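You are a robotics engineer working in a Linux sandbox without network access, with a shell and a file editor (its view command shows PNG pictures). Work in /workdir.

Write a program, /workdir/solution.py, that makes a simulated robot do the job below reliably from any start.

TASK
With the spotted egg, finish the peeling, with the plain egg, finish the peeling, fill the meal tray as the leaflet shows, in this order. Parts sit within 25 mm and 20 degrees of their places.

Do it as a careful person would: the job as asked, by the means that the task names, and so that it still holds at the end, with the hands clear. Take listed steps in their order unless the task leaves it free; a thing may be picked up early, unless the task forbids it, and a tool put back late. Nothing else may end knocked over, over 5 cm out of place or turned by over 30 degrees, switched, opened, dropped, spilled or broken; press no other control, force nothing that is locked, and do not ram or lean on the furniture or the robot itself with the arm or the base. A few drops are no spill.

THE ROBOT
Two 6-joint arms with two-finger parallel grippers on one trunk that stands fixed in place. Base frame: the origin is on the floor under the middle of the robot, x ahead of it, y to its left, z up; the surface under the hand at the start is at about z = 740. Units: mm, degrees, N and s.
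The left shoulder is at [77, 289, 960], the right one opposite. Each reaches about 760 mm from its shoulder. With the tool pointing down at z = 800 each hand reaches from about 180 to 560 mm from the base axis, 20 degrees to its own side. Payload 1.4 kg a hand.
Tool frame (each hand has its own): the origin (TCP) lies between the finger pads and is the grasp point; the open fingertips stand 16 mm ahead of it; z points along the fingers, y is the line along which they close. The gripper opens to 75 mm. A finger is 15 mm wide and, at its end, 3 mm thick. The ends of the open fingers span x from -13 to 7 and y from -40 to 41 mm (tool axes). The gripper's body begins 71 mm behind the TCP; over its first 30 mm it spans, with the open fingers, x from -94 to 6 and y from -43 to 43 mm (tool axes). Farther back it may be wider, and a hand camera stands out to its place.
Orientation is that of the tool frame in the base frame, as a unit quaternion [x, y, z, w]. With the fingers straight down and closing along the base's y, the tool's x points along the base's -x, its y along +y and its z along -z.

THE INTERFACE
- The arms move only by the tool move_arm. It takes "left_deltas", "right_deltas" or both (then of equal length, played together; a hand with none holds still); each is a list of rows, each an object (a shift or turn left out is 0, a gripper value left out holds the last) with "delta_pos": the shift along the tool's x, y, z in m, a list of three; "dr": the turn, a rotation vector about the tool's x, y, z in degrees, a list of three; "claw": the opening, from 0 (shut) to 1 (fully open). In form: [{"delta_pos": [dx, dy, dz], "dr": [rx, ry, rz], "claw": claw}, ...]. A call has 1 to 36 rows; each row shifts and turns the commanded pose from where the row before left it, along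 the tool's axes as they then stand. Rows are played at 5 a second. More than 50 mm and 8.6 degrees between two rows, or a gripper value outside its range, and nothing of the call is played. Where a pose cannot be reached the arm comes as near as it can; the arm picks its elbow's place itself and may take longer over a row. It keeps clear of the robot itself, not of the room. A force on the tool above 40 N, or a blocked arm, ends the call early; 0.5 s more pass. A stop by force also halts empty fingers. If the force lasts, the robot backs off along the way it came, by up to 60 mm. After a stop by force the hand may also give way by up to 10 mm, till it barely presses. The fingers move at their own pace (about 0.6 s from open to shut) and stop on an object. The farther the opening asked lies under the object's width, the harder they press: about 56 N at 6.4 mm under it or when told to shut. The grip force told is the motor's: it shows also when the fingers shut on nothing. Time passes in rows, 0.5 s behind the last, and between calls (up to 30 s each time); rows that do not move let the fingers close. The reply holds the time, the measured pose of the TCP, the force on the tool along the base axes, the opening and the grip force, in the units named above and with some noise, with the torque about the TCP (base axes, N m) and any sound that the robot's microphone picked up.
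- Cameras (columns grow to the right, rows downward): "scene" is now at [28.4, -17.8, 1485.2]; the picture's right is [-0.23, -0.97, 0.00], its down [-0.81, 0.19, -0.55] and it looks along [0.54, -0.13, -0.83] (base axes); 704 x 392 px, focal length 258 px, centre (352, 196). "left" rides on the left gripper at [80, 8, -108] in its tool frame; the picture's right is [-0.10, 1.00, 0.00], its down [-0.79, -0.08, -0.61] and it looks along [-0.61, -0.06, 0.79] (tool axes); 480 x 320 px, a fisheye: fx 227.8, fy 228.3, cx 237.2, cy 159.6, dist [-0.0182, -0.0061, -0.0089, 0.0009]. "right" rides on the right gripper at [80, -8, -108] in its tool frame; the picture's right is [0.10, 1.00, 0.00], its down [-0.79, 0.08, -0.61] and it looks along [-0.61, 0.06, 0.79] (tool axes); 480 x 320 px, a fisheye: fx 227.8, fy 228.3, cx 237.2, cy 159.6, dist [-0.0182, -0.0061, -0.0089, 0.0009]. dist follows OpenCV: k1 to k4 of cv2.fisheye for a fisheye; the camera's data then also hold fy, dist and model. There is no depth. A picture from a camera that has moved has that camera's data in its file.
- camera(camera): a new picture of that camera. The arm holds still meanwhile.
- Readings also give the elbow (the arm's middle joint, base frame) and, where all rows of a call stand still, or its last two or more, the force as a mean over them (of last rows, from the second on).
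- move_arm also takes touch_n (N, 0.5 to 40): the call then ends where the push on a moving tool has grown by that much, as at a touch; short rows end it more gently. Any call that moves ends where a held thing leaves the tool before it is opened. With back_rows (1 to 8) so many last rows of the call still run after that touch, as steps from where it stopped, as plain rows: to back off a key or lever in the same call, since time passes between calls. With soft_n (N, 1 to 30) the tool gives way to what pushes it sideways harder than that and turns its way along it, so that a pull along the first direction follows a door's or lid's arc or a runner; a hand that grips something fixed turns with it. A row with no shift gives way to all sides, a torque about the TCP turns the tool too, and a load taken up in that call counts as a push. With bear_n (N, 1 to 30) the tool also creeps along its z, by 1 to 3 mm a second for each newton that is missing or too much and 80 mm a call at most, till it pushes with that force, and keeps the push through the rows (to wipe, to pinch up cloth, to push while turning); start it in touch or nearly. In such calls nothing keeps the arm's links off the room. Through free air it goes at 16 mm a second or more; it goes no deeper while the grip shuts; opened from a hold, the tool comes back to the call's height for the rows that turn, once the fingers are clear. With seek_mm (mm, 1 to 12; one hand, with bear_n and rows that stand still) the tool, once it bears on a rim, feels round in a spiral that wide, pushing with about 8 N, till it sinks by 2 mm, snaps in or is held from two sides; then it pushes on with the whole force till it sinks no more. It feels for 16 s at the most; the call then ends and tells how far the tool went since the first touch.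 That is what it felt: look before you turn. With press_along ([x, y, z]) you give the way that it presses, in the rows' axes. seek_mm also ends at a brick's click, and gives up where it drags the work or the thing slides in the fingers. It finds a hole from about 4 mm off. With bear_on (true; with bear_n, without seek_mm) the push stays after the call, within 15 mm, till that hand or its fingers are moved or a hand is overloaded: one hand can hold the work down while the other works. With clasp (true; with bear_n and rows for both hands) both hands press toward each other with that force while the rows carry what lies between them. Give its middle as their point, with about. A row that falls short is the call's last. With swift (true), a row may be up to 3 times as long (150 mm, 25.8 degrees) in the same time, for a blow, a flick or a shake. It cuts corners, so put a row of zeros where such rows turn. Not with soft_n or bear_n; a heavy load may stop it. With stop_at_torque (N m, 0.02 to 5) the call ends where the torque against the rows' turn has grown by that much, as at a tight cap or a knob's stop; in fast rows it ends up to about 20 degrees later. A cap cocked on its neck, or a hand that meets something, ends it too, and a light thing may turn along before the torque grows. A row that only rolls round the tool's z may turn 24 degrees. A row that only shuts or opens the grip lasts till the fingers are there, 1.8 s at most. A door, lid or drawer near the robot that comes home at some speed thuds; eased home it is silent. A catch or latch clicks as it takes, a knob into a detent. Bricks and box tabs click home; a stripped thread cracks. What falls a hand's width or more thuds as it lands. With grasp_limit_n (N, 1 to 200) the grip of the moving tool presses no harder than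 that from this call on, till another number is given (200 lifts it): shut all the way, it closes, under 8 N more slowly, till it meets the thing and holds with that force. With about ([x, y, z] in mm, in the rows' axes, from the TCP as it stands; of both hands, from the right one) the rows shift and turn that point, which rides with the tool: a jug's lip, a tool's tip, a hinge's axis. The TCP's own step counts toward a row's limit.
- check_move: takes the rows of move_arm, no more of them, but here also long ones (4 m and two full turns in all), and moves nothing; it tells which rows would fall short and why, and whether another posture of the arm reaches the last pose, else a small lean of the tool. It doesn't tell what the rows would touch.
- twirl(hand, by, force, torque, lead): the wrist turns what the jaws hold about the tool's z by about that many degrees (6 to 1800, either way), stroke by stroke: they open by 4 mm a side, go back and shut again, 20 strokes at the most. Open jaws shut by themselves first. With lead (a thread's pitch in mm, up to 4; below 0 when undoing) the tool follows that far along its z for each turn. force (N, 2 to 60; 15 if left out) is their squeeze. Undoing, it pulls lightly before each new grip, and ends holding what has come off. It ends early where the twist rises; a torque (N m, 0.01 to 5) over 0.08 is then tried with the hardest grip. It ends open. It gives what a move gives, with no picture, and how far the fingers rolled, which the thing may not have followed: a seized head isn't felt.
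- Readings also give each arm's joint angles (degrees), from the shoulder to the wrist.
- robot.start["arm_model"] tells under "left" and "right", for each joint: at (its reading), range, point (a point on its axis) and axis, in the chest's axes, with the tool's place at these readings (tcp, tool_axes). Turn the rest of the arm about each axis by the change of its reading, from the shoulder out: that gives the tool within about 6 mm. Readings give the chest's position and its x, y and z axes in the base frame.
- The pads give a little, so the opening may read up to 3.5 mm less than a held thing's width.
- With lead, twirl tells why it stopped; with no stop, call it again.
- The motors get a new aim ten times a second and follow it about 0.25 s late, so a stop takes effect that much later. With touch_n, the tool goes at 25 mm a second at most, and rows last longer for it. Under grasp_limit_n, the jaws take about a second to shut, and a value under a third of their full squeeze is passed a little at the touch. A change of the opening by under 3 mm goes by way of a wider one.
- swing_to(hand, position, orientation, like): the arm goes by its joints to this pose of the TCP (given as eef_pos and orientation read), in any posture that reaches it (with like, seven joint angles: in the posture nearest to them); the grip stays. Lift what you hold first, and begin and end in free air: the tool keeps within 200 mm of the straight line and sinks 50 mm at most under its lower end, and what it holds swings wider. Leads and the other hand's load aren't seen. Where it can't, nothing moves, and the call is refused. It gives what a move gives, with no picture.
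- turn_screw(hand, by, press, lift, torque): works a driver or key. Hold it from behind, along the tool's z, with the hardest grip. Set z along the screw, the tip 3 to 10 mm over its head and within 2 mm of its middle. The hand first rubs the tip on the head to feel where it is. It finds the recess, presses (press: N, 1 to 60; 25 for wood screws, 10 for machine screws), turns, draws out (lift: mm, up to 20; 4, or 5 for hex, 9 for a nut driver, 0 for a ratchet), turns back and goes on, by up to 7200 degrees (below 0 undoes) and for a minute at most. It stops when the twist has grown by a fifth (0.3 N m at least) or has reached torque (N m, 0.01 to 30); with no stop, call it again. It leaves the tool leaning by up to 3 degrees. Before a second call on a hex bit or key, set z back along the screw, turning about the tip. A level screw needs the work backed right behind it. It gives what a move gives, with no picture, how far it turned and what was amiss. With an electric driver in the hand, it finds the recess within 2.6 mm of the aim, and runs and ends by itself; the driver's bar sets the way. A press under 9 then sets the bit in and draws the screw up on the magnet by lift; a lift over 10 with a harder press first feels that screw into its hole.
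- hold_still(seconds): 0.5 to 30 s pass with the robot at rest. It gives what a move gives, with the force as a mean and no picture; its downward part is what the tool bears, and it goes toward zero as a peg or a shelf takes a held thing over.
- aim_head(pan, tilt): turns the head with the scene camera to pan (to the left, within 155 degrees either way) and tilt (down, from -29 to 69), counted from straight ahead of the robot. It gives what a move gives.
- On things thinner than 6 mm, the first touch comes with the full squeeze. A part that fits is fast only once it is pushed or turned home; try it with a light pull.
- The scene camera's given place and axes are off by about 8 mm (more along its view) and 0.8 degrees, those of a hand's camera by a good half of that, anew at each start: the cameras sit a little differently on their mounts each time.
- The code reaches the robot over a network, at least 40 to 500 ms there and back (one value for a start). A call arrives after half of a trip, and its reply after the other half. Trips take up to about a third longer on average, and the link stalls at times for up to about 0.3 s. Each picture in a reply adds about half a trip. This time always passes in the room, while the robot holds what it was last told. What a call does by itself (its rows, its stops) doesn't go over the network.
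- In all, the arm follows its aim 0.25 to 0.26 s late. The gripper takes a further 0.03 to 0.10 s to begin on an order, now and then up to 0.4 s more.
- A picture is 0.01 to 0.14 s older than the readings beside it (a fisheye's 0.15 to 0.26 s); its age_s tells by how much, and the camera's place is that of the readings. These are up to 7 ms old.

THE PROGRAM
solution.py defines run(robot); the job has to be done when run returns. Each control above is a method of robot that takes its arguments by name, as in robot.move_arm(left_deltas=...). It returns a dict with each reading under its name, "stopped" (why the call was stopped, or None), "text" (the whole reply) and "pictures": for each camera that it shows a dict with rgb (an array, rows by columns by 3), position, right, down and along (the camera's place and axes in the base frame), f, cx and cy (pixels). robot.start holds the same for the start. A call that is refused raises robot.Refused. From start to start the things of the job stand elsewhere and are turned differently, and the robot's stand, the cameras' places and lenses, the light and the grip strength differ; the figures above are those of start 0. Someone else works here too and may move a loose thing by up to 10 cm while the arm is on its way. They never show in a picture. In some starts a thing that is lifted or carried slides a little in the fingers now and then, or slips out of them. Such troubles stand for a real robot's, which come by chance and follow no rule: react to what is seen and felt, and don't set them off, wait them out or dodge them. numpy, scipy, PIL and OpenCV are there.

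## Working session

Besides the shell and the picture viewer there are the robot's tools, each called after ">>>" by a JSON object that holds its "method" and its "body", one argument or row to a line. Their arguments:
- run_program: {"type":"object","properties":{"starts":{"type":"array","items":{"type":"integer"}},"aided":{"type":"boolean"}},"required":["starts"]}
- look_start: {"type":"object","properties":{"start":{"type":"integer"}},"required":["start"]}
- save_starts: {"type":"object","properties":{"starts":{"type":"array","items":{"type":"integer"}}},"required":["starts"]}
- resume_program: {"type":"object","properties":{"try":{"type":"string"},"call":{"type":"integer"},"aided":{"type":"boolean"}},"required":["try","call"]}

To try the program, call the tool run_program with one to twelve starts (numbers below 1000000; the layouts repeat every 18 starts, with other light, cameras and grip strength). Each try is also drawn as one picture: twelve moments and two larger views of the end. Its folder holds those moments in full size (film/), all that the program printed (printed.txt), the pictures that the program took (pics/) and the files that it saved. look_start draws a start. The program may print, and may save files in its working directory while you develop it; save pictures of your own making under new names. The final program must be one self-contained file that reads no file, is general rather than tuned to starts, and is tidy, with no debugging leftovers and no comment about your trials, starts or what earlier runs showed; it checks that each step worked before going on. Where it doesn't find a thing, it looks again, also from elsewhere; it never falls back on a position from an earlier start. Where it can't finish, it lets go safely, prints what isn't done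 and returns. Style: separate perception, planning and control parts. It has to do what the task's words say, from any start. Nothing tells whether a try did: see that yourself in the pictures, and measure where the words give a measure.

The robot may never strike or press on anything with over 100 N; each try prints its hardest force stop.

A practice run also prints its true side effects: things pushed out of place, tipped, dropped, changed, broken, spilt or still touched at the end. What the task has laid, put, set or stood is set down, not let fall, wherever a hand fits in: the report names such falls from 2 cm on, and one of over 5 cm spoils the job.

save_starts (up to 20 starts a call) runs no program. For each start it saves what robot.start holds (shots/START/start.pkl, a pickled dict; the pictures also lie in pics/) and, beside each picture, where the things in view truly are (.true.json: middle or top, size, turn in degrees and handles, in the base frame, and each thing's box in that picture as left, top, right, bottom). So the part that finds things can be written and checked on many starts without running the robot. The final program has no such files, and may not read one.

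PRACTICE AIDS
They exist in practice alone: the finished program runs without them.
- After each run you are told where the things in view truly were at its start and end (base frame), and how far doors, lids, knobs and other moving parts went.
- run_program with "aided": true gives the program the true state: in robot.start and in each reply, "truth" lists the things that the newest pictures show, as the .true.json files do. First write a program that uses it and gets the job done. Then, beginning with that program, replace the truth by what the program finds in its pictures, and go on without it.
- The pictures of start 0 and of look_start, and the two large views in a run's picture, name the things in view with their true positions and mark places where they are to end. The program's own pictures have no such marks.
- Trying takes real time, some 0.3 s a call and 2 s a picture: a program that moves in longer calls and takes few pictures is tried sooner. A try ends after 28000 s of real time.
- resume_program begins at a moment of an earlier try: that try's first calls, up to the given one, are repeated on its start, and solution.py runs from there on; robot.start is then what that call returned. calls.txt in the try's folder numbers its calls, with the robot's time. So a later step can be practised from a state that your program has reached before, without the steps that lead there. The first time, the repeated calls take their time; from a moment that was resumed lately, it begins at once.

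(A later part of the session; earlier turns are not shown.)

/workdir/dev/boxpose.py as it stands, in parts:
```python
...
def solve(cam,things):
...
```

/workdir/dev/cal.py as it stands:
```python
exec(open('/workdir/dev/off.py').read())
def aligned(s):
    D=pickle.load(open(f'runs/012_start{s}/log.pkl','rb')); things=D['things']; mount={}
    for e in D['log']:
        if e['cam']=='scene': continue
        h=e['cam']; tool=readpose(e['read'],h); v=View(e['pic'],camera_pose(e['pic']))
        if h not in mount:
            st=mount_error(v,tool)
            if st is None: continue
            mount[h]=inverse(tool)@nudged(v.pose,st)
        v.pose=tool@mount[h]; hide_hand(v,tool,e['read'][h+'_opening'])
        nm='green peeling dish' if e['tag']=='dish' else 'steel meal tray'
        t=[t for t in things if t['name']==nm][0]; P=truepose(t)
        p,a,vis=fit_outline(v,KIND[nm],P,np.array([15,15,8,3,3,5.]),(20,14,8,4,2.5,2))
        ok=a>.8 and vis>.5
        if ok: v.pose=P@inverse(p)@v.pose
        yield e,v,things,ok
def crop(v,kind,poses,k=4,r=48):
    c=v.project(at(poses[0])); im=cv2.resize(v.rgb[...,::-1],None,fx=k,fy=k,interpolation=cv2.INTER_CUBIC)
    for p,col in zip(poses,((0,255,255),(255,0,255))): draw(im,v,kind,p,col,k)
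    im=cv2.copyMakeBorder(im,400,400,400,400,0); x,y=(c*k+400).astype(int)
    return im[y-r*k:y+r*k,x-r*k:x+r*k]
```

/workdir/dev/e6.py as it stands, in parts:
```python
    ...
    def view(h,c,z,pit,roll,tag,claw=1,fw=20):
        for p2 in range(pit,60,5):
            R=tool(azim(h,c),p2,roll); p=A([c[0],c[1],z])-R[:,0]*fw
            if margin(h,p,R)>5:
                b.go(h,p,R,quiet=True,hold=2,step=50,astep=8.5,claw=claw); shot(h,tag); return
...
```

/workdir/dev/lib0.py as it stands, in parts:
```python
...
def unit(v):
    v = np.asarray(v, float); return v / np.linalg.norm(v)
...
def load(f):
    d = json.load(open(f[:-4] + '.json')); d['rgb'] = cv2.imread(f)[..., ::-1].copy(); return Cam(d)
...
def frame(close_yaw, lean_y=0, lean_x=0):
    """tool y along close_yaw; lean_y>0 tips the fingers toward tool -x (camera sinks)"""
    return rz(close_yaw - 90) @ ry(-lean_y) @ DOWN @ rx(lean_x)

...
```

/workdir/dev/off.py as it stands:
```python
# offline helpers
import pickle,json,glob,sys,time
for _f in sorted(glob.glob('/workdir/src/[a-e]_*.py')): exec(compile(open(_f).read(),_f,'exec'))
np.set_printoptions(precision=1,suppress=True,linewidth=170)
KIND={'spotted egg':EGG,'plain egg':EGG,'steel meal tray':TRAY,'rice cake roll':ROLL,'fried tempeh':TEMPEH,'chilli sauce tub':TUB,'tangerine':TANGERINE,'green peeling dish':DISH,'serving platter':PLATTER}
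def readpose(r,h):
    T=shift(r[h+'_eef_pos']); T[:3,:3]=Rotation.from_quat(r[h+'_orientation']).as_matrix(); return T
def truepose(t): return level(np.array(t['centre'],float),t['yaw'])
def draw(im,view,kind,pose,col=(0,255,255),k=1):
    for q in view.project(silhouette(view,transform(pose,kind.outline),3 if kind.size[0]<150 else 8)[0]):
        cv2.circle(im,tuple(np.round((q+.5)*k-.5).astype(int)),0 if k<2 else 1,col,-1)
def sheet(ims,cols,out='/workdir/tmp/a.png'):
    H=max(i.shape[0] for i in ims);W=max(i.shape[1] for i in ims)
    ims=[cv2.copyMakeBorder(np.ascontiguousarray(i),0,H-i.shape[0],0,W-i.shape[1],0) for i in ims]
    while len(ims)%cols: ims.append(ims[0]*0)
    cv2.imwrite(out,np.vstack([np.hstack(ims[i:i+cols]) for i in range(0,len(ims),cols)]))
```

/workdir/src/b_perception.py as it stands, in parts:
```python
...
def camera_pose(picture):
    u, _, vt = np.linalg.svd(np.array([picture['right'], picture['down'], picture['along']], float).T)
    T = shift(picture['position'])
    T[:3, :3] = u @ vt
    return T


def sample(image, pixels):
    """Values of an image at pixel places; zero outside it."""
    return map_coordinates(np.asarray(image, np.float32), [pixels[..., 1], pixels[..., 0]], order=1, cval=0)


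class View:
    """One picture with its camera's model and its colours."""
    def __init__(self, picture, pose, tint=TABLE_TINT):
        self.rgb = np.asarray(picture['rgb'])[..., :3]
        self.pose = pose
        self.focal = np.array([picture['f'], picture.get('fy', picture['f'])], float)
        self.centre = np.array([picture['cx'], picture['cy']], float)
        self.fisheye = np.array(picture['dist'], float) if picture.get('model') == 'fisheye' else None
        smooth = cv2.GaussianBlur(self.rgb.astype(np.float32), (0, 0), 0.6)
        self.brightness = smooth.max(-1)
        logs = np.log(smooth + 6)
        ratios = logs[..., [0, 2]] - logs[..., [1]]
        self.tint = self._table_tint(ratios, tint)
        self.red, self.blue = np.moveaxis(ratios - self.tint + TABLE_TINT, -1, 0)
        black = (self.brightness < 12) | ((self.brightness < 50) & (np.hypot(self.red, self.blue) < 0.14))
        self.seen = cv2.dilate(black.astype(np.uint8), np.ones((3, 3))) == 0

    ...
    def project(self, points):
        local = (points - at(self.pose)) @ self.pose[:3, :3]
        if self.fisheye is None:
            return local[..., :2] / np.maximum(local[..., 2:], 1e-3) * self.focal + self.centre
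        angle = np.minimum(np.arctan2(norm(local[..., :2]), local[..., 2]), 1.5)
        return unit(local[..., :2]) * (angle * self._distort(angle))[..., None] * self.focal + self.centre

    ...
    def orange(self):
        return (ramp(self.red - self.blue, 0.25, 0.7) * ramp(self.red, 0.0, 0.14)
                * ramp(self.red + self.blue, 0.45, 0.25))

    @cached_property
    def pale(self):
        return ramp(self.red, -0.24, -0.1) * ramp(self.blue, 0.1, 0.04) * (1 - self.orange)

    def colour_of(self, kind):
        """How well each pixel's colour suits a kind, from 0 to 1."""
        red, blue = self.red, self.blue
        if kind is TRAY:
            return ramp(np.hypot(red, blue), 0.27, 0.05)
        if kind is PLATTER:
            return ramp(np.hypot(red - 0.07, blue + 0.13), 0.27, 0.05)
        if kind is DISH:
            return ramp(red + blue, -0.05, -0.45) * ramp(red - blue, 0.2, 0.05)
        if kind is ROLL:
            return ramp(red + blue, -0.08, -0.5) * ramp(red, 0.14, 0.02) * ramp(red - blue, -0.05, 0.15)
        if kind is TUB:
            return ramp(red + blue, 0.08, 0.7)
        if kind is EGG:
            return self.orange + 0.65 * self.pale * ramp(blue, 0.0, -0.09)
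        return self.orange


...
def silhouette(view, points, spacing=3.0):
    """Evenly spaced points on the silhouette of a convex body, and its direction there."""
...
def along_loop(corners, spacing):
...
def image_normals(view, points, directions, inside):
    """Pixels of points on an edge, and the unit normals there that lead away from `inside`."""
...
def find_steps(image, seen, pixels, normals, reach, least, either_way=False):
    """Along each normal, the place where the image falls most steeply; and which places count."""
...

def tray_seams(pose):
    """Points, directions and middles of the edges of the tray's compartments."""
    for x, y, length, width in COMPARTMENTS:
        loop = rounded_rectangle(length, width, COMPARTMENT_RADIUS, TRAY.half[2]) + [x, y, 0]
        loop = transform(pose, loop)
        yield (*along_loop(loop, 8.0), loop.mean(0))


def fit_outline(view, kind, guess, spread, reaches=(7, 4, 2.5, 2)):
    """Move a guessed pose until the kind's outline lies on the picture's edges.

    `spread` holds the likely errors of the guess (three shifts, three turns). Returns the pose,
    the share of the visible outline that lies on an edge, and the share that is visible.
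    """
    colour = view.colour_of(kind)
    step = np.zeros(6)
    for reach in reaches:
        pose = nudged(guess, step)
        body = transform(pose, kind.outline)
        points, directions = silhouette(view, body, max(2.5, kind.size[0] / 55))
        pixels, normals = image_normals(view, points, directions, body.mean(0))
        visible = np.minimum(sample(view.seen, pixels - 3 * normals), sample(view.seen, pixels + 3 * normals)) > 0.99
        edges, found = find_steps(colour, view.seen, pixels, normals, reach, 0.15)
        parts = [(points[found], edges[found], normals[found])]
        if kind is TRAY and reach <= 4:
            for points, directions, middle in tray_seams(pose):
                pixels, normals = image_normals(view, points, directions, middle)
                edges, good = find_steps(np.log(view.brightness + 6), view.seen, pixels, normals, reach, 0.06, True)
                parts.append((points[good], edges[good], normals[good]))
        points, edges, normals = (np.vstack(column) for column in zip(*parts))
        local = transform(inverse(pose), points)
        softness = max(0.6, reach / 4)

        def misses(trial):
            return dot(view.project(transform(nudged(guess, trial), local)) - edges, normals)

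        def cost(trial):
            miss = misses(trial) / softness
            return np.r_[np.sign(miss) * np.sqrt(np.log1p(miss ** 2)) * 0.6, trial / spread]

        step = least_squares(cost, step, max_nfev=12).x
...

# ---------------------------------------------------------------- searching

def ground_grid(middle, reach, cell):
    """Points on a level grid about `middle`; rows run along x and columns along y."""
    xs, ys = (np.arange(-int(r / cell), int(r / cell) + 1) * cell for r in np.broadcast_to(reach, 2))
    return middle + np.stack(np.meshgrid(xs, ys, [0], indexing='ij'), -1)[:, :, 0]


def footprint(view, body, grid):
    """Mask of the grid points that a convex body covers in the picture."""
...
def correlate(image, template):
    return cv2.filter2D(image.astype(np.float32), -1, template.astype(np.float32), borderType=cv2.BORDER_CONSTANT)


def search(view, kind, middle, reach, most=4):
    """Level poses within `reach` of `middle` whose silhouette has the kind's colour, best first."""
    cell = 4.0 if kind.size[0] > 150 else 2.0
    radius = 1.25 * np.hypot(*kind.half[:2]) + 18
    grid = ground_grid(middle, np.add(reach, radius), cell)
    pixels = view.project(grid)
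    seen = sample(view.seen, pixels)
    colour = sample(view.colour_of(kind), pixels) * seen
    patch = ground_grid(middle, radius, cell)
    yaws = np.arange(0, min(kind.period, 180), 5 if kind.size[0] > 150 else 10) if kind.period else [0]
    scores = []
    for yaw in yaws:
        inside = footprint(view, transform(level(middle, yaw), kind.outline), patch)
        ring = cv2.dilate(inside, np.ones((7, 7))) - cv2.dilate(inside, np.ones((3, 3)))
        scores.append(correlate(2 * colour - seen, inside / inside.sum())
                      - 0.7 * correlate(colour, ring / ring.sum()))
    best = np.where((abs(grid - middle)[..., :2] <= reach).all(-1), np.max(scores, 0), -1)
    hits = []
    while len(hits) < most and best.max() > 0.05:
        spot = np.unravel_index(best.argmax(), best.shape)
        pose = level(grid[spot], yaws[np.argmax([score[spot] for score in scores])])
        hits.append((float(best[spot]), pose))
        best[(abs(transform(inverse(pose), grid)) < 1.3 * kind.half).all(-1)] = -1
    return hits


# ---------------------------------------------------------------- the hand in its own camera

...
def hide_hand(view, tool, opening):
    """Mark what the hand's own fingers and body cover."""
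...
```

View /workdir/tmp/a.png

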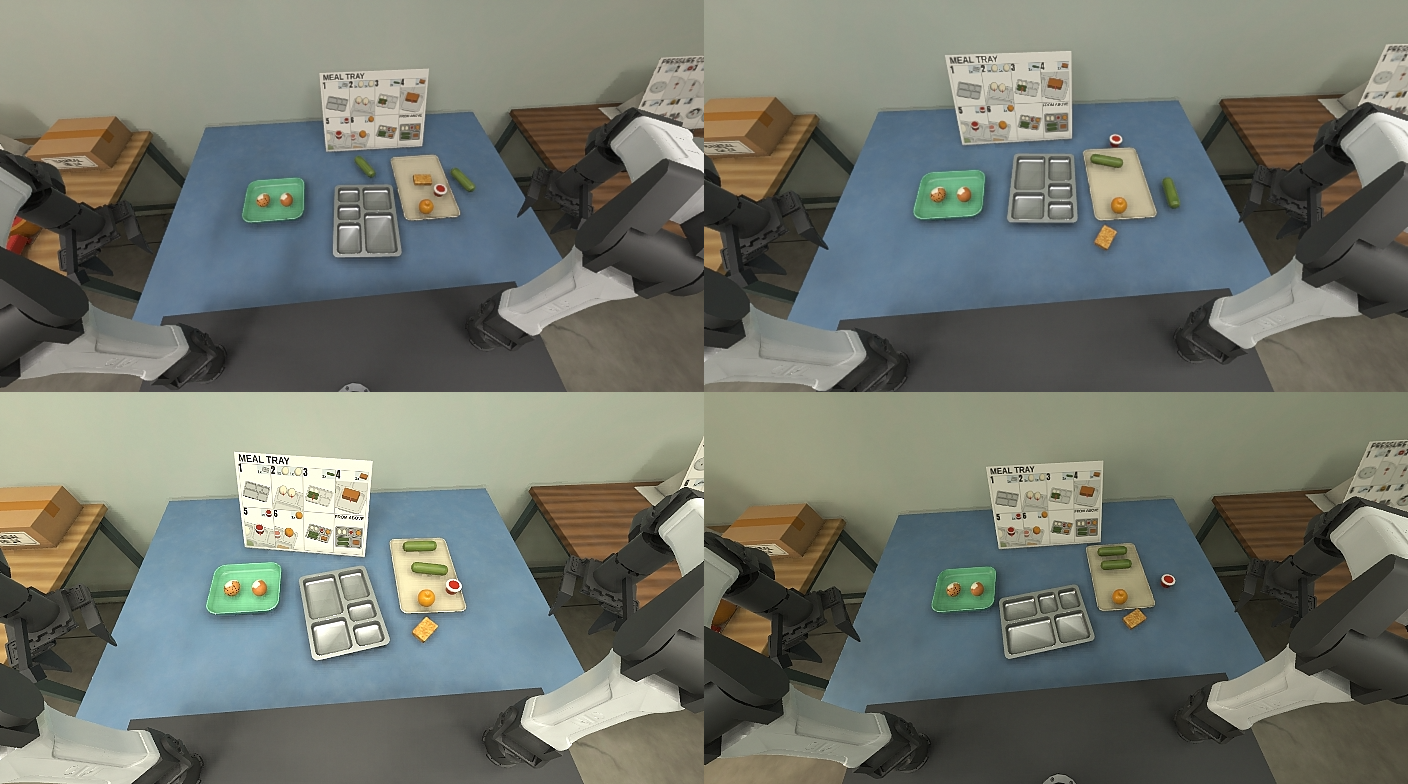

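```bash
cd /workdir && python - <<'EOF'
import re
a=open('src/a_geometry.py').read()
i=a.index("def nudged(T, step):"); j=a.index("def step_between")
a=a[:i]+'''def nudged(T, step):
    """The pose shifted by step[:3] and turned about its own origin by step[3:] (base axes)."""
    return shift(at(T) + step[..., :3]) @ turn(step[..., 3:], 1.0) @ attitude(T)


'''+a[j:]
i=a.index("@dataclass(frozen=True, eq=False)\nclass Kind")
a=a[:i]+'''@dataclass(frozen=True, eq=False)
class Kind:
    """A sort of thing. Its frame is at its middle, with x along its length."""
    name: str
    size: tuple
    corner: float           # radius of its corners, seen from above
    edge: float             # radius of its upper and lower edges
    period: float           # turn about the vertical after which it looks the same; 0 if round
    outline: np.ndarray     # points whose silhouette has the kind's colour

    @property
    def half(self):
        return np.array(self.size, float) / 2


EGG = Kind('egg', (56.5, 44, 44), 22, 22, 360, ovoid((56.5, 44, 44), 0.12))
ROLL = Kind('roll', (118, 37, 35), 17.5, 17.5, 180,
            revolved([-59, -55, -48, 48, 55, 59], [8, 14.5, 18, 18, 14.5, 8]) * [1, 1.02, 0.98])
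TEMPEH = Kind('tempeh', (68, 44, 19), 4, 2, 180,
              np.vstack([rounded_rectangle(68 - cut, 44 - cut, 4, z)
                         for cut, z in ((4, -9.5), (0, -7), (0, 7), (4, 9.5))]))
TUB = Kind('tub', (48, 48, 29), 24, 1, 0, rounded_rectangle(34, 34, 17, 14.5))
TANGERINE = Kind('tangerine', (52, 52, 46), 26, 23, 0, ovoid((52, 52, 46)))
DISH = Kind('dish', (210, 180, 30), 36, 0, 180,
            np.vstack([rounded_rectangle(210, 180, 36, 15), rounded_rectangle(186, 156, 25, -15)]))
PLATTER = Kind('platter', (200, 300, 14), 22, 0, 180, rounded_rectangle(200, 300, 22, 7))
TRAY = Kind('tray', (280, 216, 26), 18, 0, 360, rounded_rectangle(280, 216, 18, 13))

# The hollows of each vessel: floor thickness, how far the walls slope in, corner radius,
# and for each hollow its middle x, middle y, length and width at the rim.
HOLLOWS = {DISH: (3.0, 12.0, 33.0, [(0, 0, 204, 174)]),
           PLATTER: (4.0, 4.0, 19.0, [(0, 0, 194, 294)]),
           TRAY: (1.5, 4.0, 15.0, [(-73.4, 55.7, 110.2, 80.5), (22.5, 55.7, 62.4, 80.5), (95.8, 55.7, 66.3, 80.5),
                                   (-54.4, -45.7, 148.2, 101.7), (78.8, -45.7, 99.7, 101.7)])}

# The leaflet's frame is at the middle of its lower edge, with x pointing behind it.
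LEAFLET_WIDTH, LEAFLET_LENGTH, LEAFLET_LEAN = 420.0, 297.0, 27.0

# What the leaflet shows, in its order: thing, kind, x, y and yaw in the tray's frame.
MEAL = (('spotted egg', EGG, -98.0, 55.7, 90.0), ('plain egg', EGG, -48.8, 55.7, 90.0),
        ('first roll', ROLL, -54.4, -22.7, 0.0), ('second roll', ROLL, -54.4, -68.7, 0.0),
        ('tempeh', TEMPEH, 78.8, -45.7, 0.0), ('tub', TUB, 22.5, 55.7, 0.0),
        ('tangerine', TANGERINE, 95.8, 55.7, 0.0))

# An egg's x points to its pointed end and its z to the patch that is already peeled.
# The shell that is left lies in these directions: on both flanks, opposite the patch, on the blunt end.
SHELL_PIECES = np.array([Y, -Y, -Z, -X])


def is_bare(points):
    """Which points on an egg (its own frame) had no shell to begin with."""
    direction = unit(points / EGG.half)
    from_tip = np.degrees(np.arccos(direction[..., 0]))
    from_patch = np.degrees(np.arctan2(abs(direction[..., 1]), direction[..., 2]))
    return (from_tip < 55) | ((from_patch < 40) & (from_tip < 112))


def prism_distance(points, half, corner, edge=0.0):
    """Signed distance to a box with rounded upright corners and rounded upper and lower edges."""
    dx, dy = abs(points[..., 0]) - half[0] + corner, abs(points[..., 1]) - half[1] + corner
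    side = np.hypot(dx.clip(0), dy.clip(0)) + np.minimum(np.maximum(dx, dy), 0) - corner + edge
    dz = abs(points[..., 2]) - half[2] + edge
    return np.hypot(side.clip(0), dz.clip(0)) + np.minimum(np.maximum(side, dz), 0) - edge


def hollow_distance(kind, points):
    """Signed distance to the free space inside a vessel (its own frame), which is open upward."""
    floor, slope, corner, hollows = HOLLOWS[kind]
    inset = slope * ramp(points[..., 2], kind.half[2], floor - kind.half[2])
    middle_z = floor - kind.half[2] + 500
    return np.min([prism_distance(points - [x, y, middle_z], (length / 2 - inset, width / 2 - inset, 500), corner - inset)
                   for x, y, length, width in hollows], 0)


@dataclass(eq=False)
class Thing:
    name: str
    kind: Kind
    pose: np.ndarray = None

    def distance(self, points):
        """Signed distance from points to the thing's surface."""
        local = transform(inverse(self.pose), points)
        outside = prism_distance(local, self.kind.half, self.kind.corner, self.kind.edge)
        if self.kind in HOLLOWS:
            near = outside < 30
            outside[near] = np.maximum(outside[near], -hollow_distance(self.kind, local[near]))
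        return outside

    def covers(self, position, margin=0.0):
        """Whether a position lies over or under the thing."""
        local = transform(inverse(self.pose), position[None])[0] * [1, 1, 0]
        return prism_distance(local, (*self.kind.half[:2], 500), self.kind.corner) < margin


class Table:
    """What stands on the table, as last seen."""

    def __init__(self):
        self.dish, self.tray, self.platter = (Thing(kind.name, kind) for kind in (DISH, TRAY, PLATTER))
        self.foods = [Thing(name, kind) for name, kind, *_ in MEAL]
        self.leaflet = None

    @property
    def vessels(self):
        return [vessel for vessel in (self.dish, self.tray, self.platter) if vessel.pose is not None]

    @property
    def things(self):
        return self.vessels + [food for food in self.foods if food.pose is not None]

    @property
    def eggs(self):
        return [food for food in self.foods if food.kind is EGG]

    def at_rest(self, kind, position):
        """The position with the height that a thing of this kind has when it lies there."""
        floors = [HOLLOWS[v.kind][0] for v in self.vessels if kind not in HOLLOWS and v.covers(position)]
        return np.r_[position[:2], TABLE_Z + max(floors, default=0) + kind.half[2]]
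'''
open('src/a_geometry.py','w').write(a)

b=open('src/b_perception.py').read()
b=b.replace('''        return (ramp(self.red - self.blue, 0.25, 0.7) * ramp(self.red, 0.0, 0.14)
                * ramp(self.red + self.blue, 0.45, 0.25))

    @cached_property
    def pale(self):
        return ramp(self.red, -0.24, -0.1) * ramp(self.blue, 0.1, 0.04) * (1 - self.orange)
''','''        """Egg shell, tempeh and tangerine, with spots and glints filled in."""
        orange = (ramp(self.red - self.blue, 0.22, 0.62) * ramp(self.red, 0.0, 0.14)
                  * ramp(self.red + self.blue, 0.5, 0.3))
        return cv2.morphologyEx(orange, cv2.MORPH_CLOSE, np.ones((3, 3))) if self.fisheye is not None else orange

    @cached_property
    def pale(self):
        """Egg white, the inside of loose shell, steel and paper."""
        return ramp(self.red, -0.3, -0.08) * ramp(self.blue, 0.14, 0.06) * (1 - self.orange)
''')
b=b.replace("            return self.orange + 0.65 * self.pale * ramp(blue, 0.0, -0.09)\n","            return self.orange + 0.5 * self.pale\n")
i=b.index("def tray_seams"); j=b.index("# ---------------------------------------------------------------- searching")
b=b[:i]+'''def tray_seams(pose):
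    """Points, directions and middles of the edges of the tray's compartments."""
    _, _, corner, hollows = HOLLOWS[TRAY]
    for x, y, length, width in hollows:
        loop = transform(pose, rounded_rectangle(length, width, corner, TRAY.half[2]) + [x, y, 0])
        yield (*along_loop(loop, 8.0), loop.mean(0))


def outline_edges(view, kind, pose, reach):
    """Points on a thing's outline, the picture's edges near them, the normals there, which edges
    were found, and which should be there."""
    body = transform(pose, kind.outline)
    points, directions = silhouette(view, body, max(2.5, kind.size[0] / 55))
    pixels, normals = image_normals(view, points, directions, body.mean(0))
    visible = np.minimum(sample(view.seen, pixels - 3 * normals), sample(view.seen, pixels + 3 * normals)) > 0.99
    edges, found = find_steps(view.orange if kind is EGG else view.colour_of(kind), view.seen, pixels, normals, reach, 0.15)
    if kind is EGG:
        bare = is_bare(transform(inverse(pose), points))
        edges[bare], found[bare] = (values[bare] for values in find_steps(
            view.orange + view.pale, view.seen, pixels, normals, min(reach, 4), 0.2))
        visible &= found | ~bare
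    return points, edges, normals, found, visible


@dataclass
class Fit:
    pose: np.ndarray
    agreeing: float     # share of the visible outline that lies on an edge
    visible: float      # share of the outline that is visible


def fit_outline(view, kind, guess, spread, reaches=(7, 4, 2.5, 2)):
    """Move a guessed pose until the kind's outline lies on the picture's edges.
    `spread` holds the likely errors of the guess: three shifts and three turns."""
    step = np.zeros(6)
    firmness = np.diag(1 / np.square(spread, dtype=float))
    for reach in reaches:
        pose = nudged(guess, step)
        points, edges, normals, found, visible = outline_edges(view, kind, pose, reach)
        parts = [(points[found], edges[found], normals[found])]
        if kind is TRAY and reach <= 4:
            for points, directions, middle in tray_seams(pose):
                pixels, normals = image_normals(view, points, directions, middle)
                edges, good = find_steps(view.log_brightness, view.seen, pixels, normals, reach, 0.06, True)
                parts.append((points[good], edges[good], normals[good]))
        points, edges, normals = (np.vstack(column) for column in zip(*parts))
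        local = transform(inverse(pose), points)
        softness = max(0.6, reach / 4)
        for _ in range(5):
            trials = nudged(guess, step + np.vstack([np.zeros(6), 0.05 * np.eye(6)]))
            misses = dot(view.project(transform(trials, local)) - edges, normals)
            slopes = (misses[1:] - misses[0]) / 0.05
            weighted = slopes * 0.36 / (softness ** 2 + misses[0] ** 2)
            step = step - np.linalg.solve(weighted @ slopes.T + firmness, weighted @ misses[0] + firmness @ step)
    agreeing = np.sum(abs(misses[0, :found.sum()]) < 1.3)
    return Fit(nudged(guess, step), min(1.0, agreeing / max(visible.sum(), 1)), visible.mean())


'''+b[j:]
b=b.replace("        self.brightness = smooth.max(-1)\n","        self.brightness = smooth.max(-1)\n        self.log_brightness = np.log(self.brightness + 6)\n")
b=b.replace("- 0.7 * correlate(colour, ring / ring.sum()))","- 0.7 * correlate(ramp(colour, 0.5, 1), ring / ring.sum()))")
i=b.index("# ---------------------------------------------------------------- the hand in its own camera")
b=b[:i]+'''def tray_direction(view, pose):
    """The tray's pose or the same turned half round, whichever puts its seams on the picture's edges."""
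    steepness = np.hypot(*np.gradient(cv2.GaussianBlur(view.log_brightness, (0, 0), 0.8)))

    def edge_strength(candidate):
        return sample(steepness, view.project(np.vstack([seam[0] for seam in tray_seams(candidate)]))).mean()

    return max((pose, pose @ turn(Z, 180)), key=edge_strength)


def leaflet_points(across, up):
    """Points on the leaflet's face (its own frame) from shares of its half width and its length."""
    lean = np.radians(LEAFLET_LEAN)
    up = np.asarray(up) * LEAFLET_LENGTH
    return np.c_[up * np.sin(lean), np.asarray(across) * LEAFLET_WIDTH / 2, up * np.cos(lean)]


def find_leaflet(view):
    """Pose of the leaflet: a pale board with the blue table before it and beside its foot."""
    face = leaflet_points(*combinations(np.linspace(-0.96, 0.96, 9), [0.03, 0.15, 0.4, 0.9]))
    around = np.vstack([leaflet_points(np.linspace(-1, 1, 16), np.zeros(16)) - 14 * X,
                        leaflet_points(*combinations([-1.05, 1.05], [0.02, 0.06, 0.1, 0.15, 0.2]))])
    blue = cv2.GaussianBlur(ramp(view.blue - view.red, 0.12, 0.3), (0, 0), 1)
    paper = cv2.GaussianBlur(view.pale * ramp(view.brightness / np.percentile(view.brightness, 97), 0.4, 0.9), (0, 0), 1)
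    best, span, count = np.array([780.0, -80.0, 0.0]), np.array([180.0, 450.0, 30.0]), (19, 31, 11)
    for _ in range(3):
        x, y, yaw = combinations(*(np.linspace(b - s, b + s, n) for b, s, n in zip(best, span, count)))
        poses = level(np.c_[x, y, np.full(len(x), TABLE_Z)], yaw)
        score = (sample(paper - blue, view.project(transform(poses, face))).mean(1)
                 + sample(blue, view.project(transform(poses, around))).mean(1))
        best, span, count = np.c_[x, y, yaw][score.argmax()], 3 * span / count, (9, 9, 9)
    return poses[score.argmax()] if score.max() > 0.9 else None


# ---------------------------------------------------------------- eggs and their shell

def egg_surface(count=260):
    """Evenly spread points on an egg, and their normals."""
    x = np.linspace(-1, 1, count + 2)[1:-1]
    angle = np.arange(count) * np.pi * (3 - np.sqrt(5))
    sphere = np.c_[x, np.sqrt(1 - x * x) * np.cos(angle), np.sqrt(1 - x * x) * np.sin(angle)]
    return sphere * EGG.half * np.c_[np.ones(count), 1 - 0.12 * x, 1 - 0.12 * x], unit(sphere / EGG.half)


EGG_POINTS, EGG_NORMALS = egg_surface()
EGG_BARE = is_bare(EGG_POINTS)


def egg_pixels(view, poses):
    """Pixels of an egg's surface points, and how squarely each is seen."""
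    points = transform(poses, EGG_POINTS)
    pixels = view.project(points)
    facing = dot(transform(attitude(poses), EGG_NORMALS), unit(at(view.pose) - points)).clip(0)
    return pixels, facing * sample(view.seen, pixels)


def egg_likeness(view, poses):
    """How well the brown and the white of an egg at these poses match the picture, from -1 to 1."""
    pixels, weight = egg_pixels(view, poses)
    match = np.where(EGG_BARE, sample(2 * view.pale - 1, pixels), sample(2 * view.orange - 1, pixels))
    return (match * weight).sum(-1) / (weight.sum(-1) + 1)


def orient_egg(view, position, expected=None):
    """The best matching pose of an egg that lies near a position; ties go to the expected attitude."""
    yaw, roll = combinations(np.arange(0, 360, 15), np.arange(0, 360, 20))
    attitudes = turn(Z, yaw) @ turn(X, roll)
    offsets = np.stack(combinations(*[np.arange(-6, 6.1, 2)] * 2, [0]), -1)
    fine = combinations(np.arange(-12, 12.1, 4), np.arange(-20, 20.1, 5))
    for _ in range(2):
        likely = 0 if expected is None else 0.01 * (attitudes[:, :3, :3] * expected[:3, :3]).sum((1, 2))
        best = attitudes[(egg_likeness(view, shift(position) @ attitudes) + likely).argmax()]
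        position = position + offsets[egg_likeness(view, shift(position + offsets) @ best).argmax()]
        attitudes = turn(Z, fine[0]) @ best @ turn(X, fine[1])
    return shift(position) @ best


def spottiness(view, pose):
    """Share of an egg's shell that is dark spots."""
    red = np.log(cv2.GaussianBlur(view.rgb[..., 0].astype(np.float32), (0, 0), 0.6) + 6)
    dips = cv2.morphologyEx(red, cv2.MORPH_BLACKHAT, cv2.getStructuringElement(cv2.MORPH_ELLIPSE, (9, 9)))
    pixels, facing = egg_pixels(view, pose @ turn(X, np.array([-6, 0, 6])))
    shell = (facing > 0.5) & ~EGG_BARE
    return np.sum(sample(dips, pixels)[shell] > 0.2) / max(shell.sum(), 1)


def loose_shell(view, table):
    """Middles of the loose shell pieces that can be seen in the dish."""
    cell, radius = 1.5, 17.0
    grid = ground_grid(np.r_[at(table.dish.pose)[:2], TABLE_Z + HOLLOWS[DISH][0] + 3], 130, cell)
    pixels = view.project(grid)
    free = (sample(view.seen, pixels) > 0.99) & (hollow_distance(DISH, transform(
        inverse(table.dish.pose), grid * [1, 1, 0] + (TABLE_Z + DISH.size[2]) * Z)) < -3)
    for egg in table.eggs:
        if egg.pose is not None:
            free &= footprint(view, transform(egg.pose, 1.1 * EGG.outline), grid) == 0
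    shell = cv2.morphologyEx((sample(view.pale, pixels) > 0.75).astype(np.uint8), cv2.MORPH_CLOSE, np.ones((5, 5))) * free
    shell = cv2.morphologyEx(shell, cv2.MORPH_OPEN, np.ones((3, 3))).astype(np.float32)
    disc = cv2.getStructuringElement(cv2.MORPH_ELLIPSE, (2 * int(radius / cell) + 1,) * 2)
    bare_floor = correlate(free & (shell == 0), disc / disc.sum())
    pieces = []
    while True:
        covered = correlate(shell, disc / disc.sum())
        spot = np.unravel_index((covered - 0.5 * bare_floor).argmax(), covered.shape)
        if covered[spot] < 0.15:
            return pieces
        pieces.append(grid[spot])
        shell[norm(grid - grid[spot]) < radius + 5] = 0


'''+b[i:]
open('src/b_perception.py','w').write(b)
EOF
cat > tmp/t.py <<'EOF'
exec(open('/workdir/dev/off.py').read())
ims=[]
import os
for run in ('008_start0','009_start0','010_start0'):
    tb=Table(); tb.dish.pose=level(np.array([540,180,755.]),-90); mount=None
    for f in sorted(glob.glob(f'runs/{run}/pics/*_left.png')):
        pic=json.load(open(f[:-4]+'.json')); pic['rgb']=cv2.imread(f)[...,::-1]
        v=View(pic,camera_pose(pic))
        M=np.eye(4); M[:3,:3]=np.array([[-.1,1,0],[-.79,-.08,-.61],[-.61,-.06,.79]]).T; u,_,vt=np.linalg.svd(M[:3,:3]); M[:3,:3]=u@vt; M[:3,3]=[80,8,-108]
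        tool=v.pose@inverse(M)
        if at(tool)[2]<800: continue
        hide_hand(v,tool,74)
        t0=time.time()
        hit=search(v,DISH,at(tb.dish.pose),60,1)
        if not hit: continue
        ft=fit_outline(v,DISH,hit[0][1],[15,15,6,3,3,6],(14,8,4,2.5,2))
        L=level(np.r_[at(ft.pose)[:2],755],yaw_of(ft.pose)); v.pose=L@inverse(ft.pose)@v.pose; tb.dish.pose=L
        t1=time.time()
        im=v.rgb[...,::-1].copy(); out=[]
        for e in tb.eggs: e.pose=None
        for e,(sc,p) in zip(tb.eggs,search(v,EGG,np.r_[at(L)[:2],765],110,2)):
            p=orient_egg(v,at(p)); fe=fit_outline(v,EGG,p,[5,5,2,.1,.1,8],(4,2.5,2)); e.pose=fe.pose
            draw(im,v,EGG,fe.pose); px,w=egg_pixels(v,fe.pose)
            for q in px[(w>.1)&EGG_BARE]: cv2.circle(im,tuple(q.round().astype(int)),1,(255,0,0),-1)
            out.append('sc %.2f like %.2f agr %.2f vis %.2f spot %.2f'%(sc,egg_likeness(v,fe.pose),fe.agreeing,fe.visible,spottiness(v,fe.pose)))
        t2=time.time()
        ps=loose_shell(v,tb)
        for q in ps: cv2.circle(im,tuple(v.project(q).round().astype(int)),5,(0,0,255),-1)
        print(run[:3],os.path.basename(f)[:3],'dish %.2f'%ft.agreeing,out,len(ps),'%.2f %.2f %.2f'%(t1-t0,t2-t1,time.time()-t2))
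        ims.append(im[:230,40:420])
sheet(ims[-24:],4)
EOF
python tmp/t.py
```

```text
008 000 dish 1.00 ['sc 0.55 like 0.65 agr 0.91 vis 1.00 spot 0.00'] 0 0.42 0.38 0.03
008 016 dish 0.99 ['sc 0.58 like 0.65 agr 0.51 vis 0.84 spot 0.00', 'sc 0.50 like 0.73 agr 0.56 vis 0.84 spot 0.05'] 1 0.37 0.53 0.03
008 032 dish 1.00 ['sc 0.58 like 0.66 agr 0.46 vis 0.94 spot 0.00', 'sc 0.43 like 0.72 agr 0.55 vis 0.66 spot 0.08'] 2 0.61 0.62 0.04
008 047 dish 1.00 ['sc 0.58 like 0.66 agr 0.47 vis 0.90 spot 0.00', 'sc 0.55 like 0.62 agr 0.67 vis 1.00 spot 0.07'] 2 0.38 0.94 0.07
008 063 dish 1.00 ['sc 0.53 like 0.65 agr 0.63 vis 0.45 spot 0.15', 'sc 0.43 like 0.63 agr 0.62 vis 1.00 spot 0.00'] 4 0.57 0.71 0.10
008 078 dish 1.00 ['sc 0.69 like 0.66 agr 0.53 vis 0.54 spot 0.09', 'sc 0.46 like 0.70 agr 0.94 vis 0.95 spot 0.00'] 4 0.59 0.94 0.08
008 094 dish 1.00 ['sc 0.63 like 0.67 agr 0.72 vis 0.75 spot 0.08', 'sc 0.48 like 0.77 agr 0.93 vis 1.00 spot 0.00'] 4 0.37 0.57 0.05
009 000 dish 1.00 ['sc 0.55 like 0.65 agr 0.91 vis 1.00 spot 0.00'] 0 0.66 0.63 0.05
009 012 dish 0.99 ['sc 0.56 like 0.65 agr 0.52 vis 0.93 spot 0.00', 'sc 0.51 like 0.69 agr 0.70 vis 0.75 spot 0.03'] 0 0.62 0.67 0.03
009 023 dish 1.00 ['sc 0.41 like 0.74 agr 0.86 vis 0.80 spot 0.00', 'sc 0.30 like 0.54 agr 0.38 vis 0.72 spot 0.03'] 2 0.54 0.68 0.06
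009 037 dish 0.99 ['sc 0.31 like 0.63 agr 0.77 vis 0.68 spot 0.03', 'sc 0.16 like 0.67 agr 0.61 vis 0.99 spot 0.09'] 3 0.37 0.70 0.04
009 047 dish 1.00 ['sc 0.48 like 0.68 agr 0.67 vis 0.64 spot 0.00', 'sc 0.34 like 0.64 agr 0.70 vis 0.88 spot 0.06'] 3 0.37 0.51 0.05
009 059 dish 1.00 ['sc 0.50 like 0.66 agr 0.71 vis 0.79 spot 0.05'] 4 0.40 0.61 0.15
009 069 dish 0.99 ['sc 0.35 like 0.62 agr 0.56 vis 0.89 spot 0.09', 'sc 0.08 like 0.64 agr 0.92 vis 0.30 spot 0.00'] 4 0.67 0.88 0.05
009 084 dish 0.97 ['sc 0.56 like 0.53 agr 0.34 vis 0.86 spot 0.10', 'sc 0.50 like 0.78 agr 0.87 vis 0.78 spot 0.00'] 3 0.35 0.66 0.09
009 098 dish 0.98 ['sc 0.88 like 0.61 agr 0.46 vis 1.00 spot 0.05', 'sc 0.52 like 0.80 agr 0.84 vis 0.82 spot 0.00'] 3 0.37 0.60 0.08
009 101 dish 1.00 ['sc 0.59 like 0.66 agr 0.63 vis 0.66 spot 0.02', 'sc 0.55 like 0.68 agr 0.97 vis 0.95 spot 0.00'] 4 0.51 0.87 0.07
010 087 dish 0.98 ['sc 0.34 like 0.84 agr 0.00 vis 0.31 spot 0.00', 'sc 0.29 like 0.70 agr 0.81 vis 0.71 spot 0.06'] 3 0.41 0.49 0.04
010 090 dish 0.86 ['sc 0.43 like 0.77 agr 0.89 vis 0.79 spot 0.00', 'sc 0.24 like 0.86 agr 0.05 vis 0.26 spot 0.00'] 3 0.40 0.48 0.04
010 101 dish 1.00 ['sc 0.50 like 0.82 agr 0.96 vis 0.99 spot 0.04', 'sc 0.08 like 0.44 agr 0.95 vis 0.24 spot 0.00'] 4 0.41 0.53 0.05
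010 121 dish 1.00 ['sc 0.69 like 0.71 agr 0.88 vis 0.84 spot 0.08', 'sc 0.50 like 0.75 agr 0.94 vis 0.71 spot 0.00'] 4 0.36 0.52 0.04
010 141 dish 1.00 ['sc 0.62 like 0.72 agr 0.89 vis 1.00 spot 0.07', 'sc 0.12 like 0.67 agr 0.95 vis 0.55 spot 0.00'] 2 0.43 0.57 0.07
```

View /workdir/tmp/a.png

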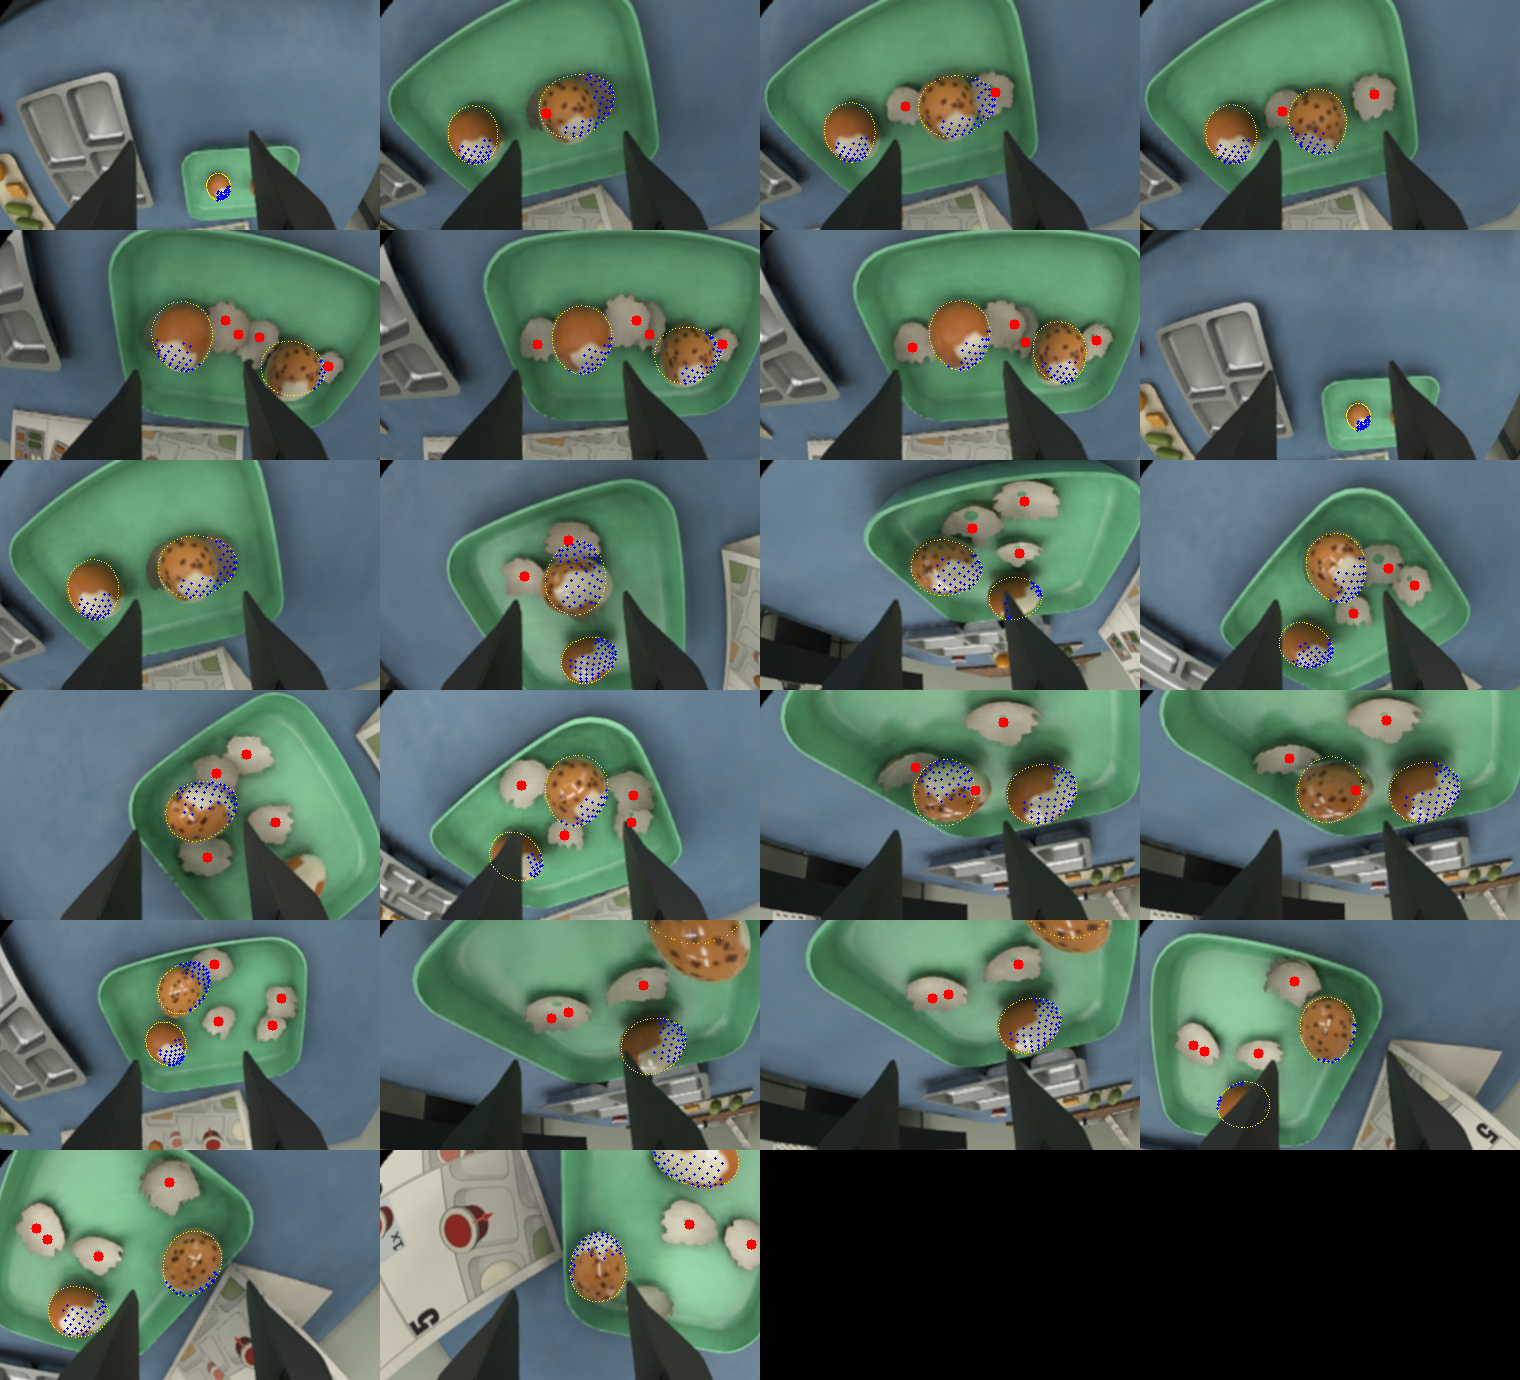

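```bash
cd /workdir && cat > tmp/t2.py <<'EOF'
exec(open('/workdir/dev/off.py').read())
ims=[]
def show(v,box):
    x0,y0,x1,y1=box
    f=v.red+v.blue
    g=cv2.applyColorMap((ramp(f,-.3,.2)*255).astype(np.uint8),cv2.COLORMAP_JET)
    r=cv2.applyColorMap((ramp(v.red,-.3,.2)*255).astype(np.uint8),cv2.COLORMAP_JET)
    o=np.dstack([v.pale,v.orange*.5,v.orange])*255
    for a in (v.rgb[...,::-1],g,r,o.astype(np.uint8)): ims.append(cv2.resize(np.ascontiguousarray(a[y0:y1,x0:x1]),None,fx=1.4,fy=1.4))
for f in ('008_start0/pics/016','009_start0/pics/023','009_start0/pics/084','008_start0/pics/078'):
    f='runs/'+f+'_left.png'
    pic=json.load(open(f[:-4]+'.json')); pic['rgb']=cv2.imread(f)[...,::-1]
    v=View(pic,camera_pose(pic)); print(v.tint*100); show(v,(110,10,360,170))
for s in (3,5):
    e=pickle.load(open(f'runs/012_start{s}/log.pkl','rb'))['log'][3]; v=View(e['pic'],camera_pose(e['pic'])); print(v.tint*100); show(v,(110,10,360,170))
sheet(ims,4)
EOF
python tmp/t2.py
```

```text
[-21.4  14.5]
[-20.8  13. ]
[-20.1  13.3]
[-21.4  14.4]
[-20.6  10.3]
[-18.6   9.1]
```

View /workdir/tmp/a.png

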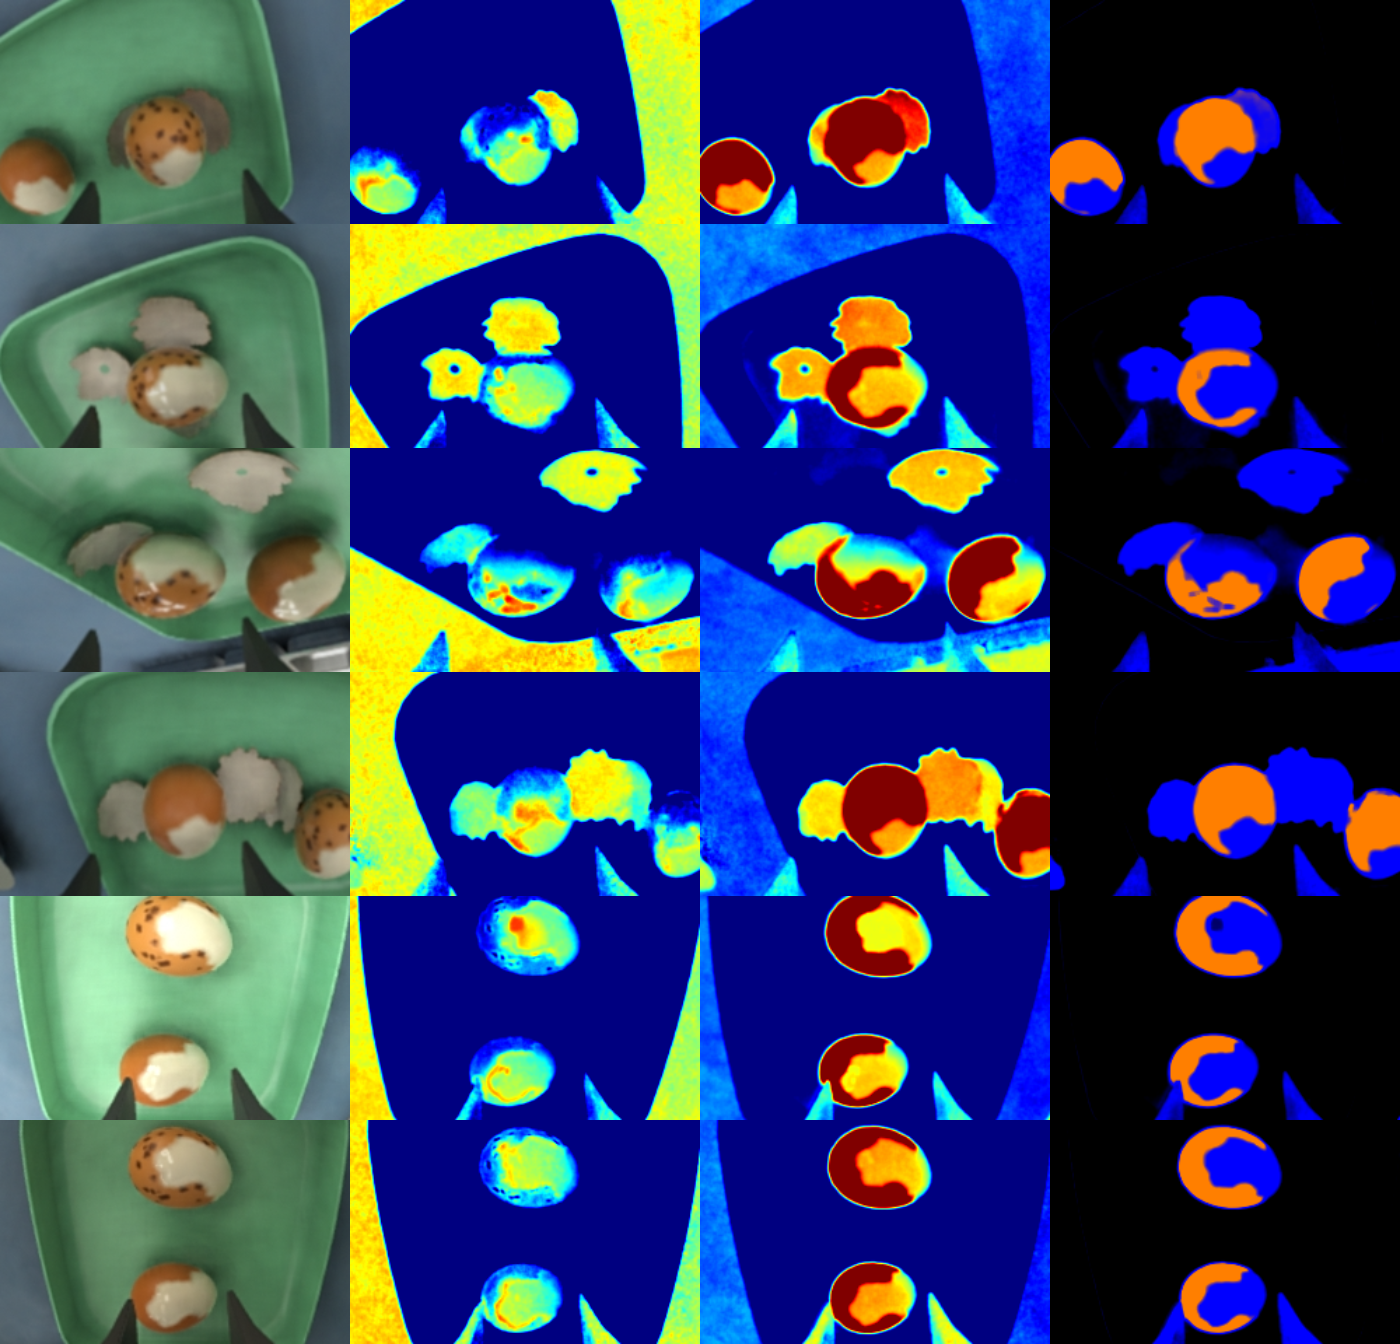

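```bash
cd /workdir && cat > tmp/t2.py <<'EOF'
exec(open('/workdir/dev/cal.py').read())
pol,az=np.meshgrid(np.radians(np.arange(0,180,1.)),np.radians(np.arange(-180,180,1.)),indexing='ij')
x=np.cos(pol); sph=np.stack([x,np.sin(pol)*np.sin(az),np.sin(pol)*np.cos(az)],-1).reshape(-1,3)
P=sph*EGG.half*np.c_[np.ones(len(sph)),1-.12*sph[:,0],1-.12*sph[:,0]]; N=unit(sph/EGG.half)
acc={}
for s in (1,2,3,5,13):
    for e,v,things,ok in aligned(s):
        if e['tag']!='dish' or not ok: continue
        for t in things:
            if KIND.get(t['name']) is EGG:
                p=truepose(t)
                f=fit_outline(v,EGG,p@turn(X,-20),np.array([3,3,1,.1,.1,1.])); p=f.pose@turn(X,20)
                W=transform(p,P); px=v.project(W); w=dot(transform(attitude(p),N),unit(at(v.pose)-W)).clip(0)**3*sample(v.seen,px)
                a=acc.setdefault(t['name'],[0,0]); a[0]=a[0]+w*sample(v.orange,px); a[1]=a[1]+w
ims=[]
for n,(a,w) in acc.items():
    m=(a/(w+1e-6)).reshape(pol.shape); w=w.reshape(pol.shape)
    im=np.dstack([m*255,m*255,np.where(w>.01,m*255,128)]).astype(np.uint8)
    im=cv2.resize(im,None,fx=2,fy=2)
    for d in range(0,360,30): cv2.line(im,(d*2,0),(d*2,360),(0,200,0),1); cv2.line(im,(0,d*2),(720,d*2),(0,200,0),1)
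    ims.append(im)
    print(n,[(int(np.degrees(az[0,j])),int(np.max(np.where((m[:,j]<.5)&(w[:,j]>.05)&(np.arange(180)<130))[0],initial=0))) for j in range(40,330,10)])
sheet(ims,2)
EOF
python tmp/t2.py
```

```text
Traceback (most recent call last):
  File "/workdir/tmp/t2.py", line 7, in <module>
    for e,v,things,ok in aligned(s):
                         ~~~~~~~^^^
  File "<string>", line 14, in aligned
TypeError: cannot unpack non-iterable Fit object
```

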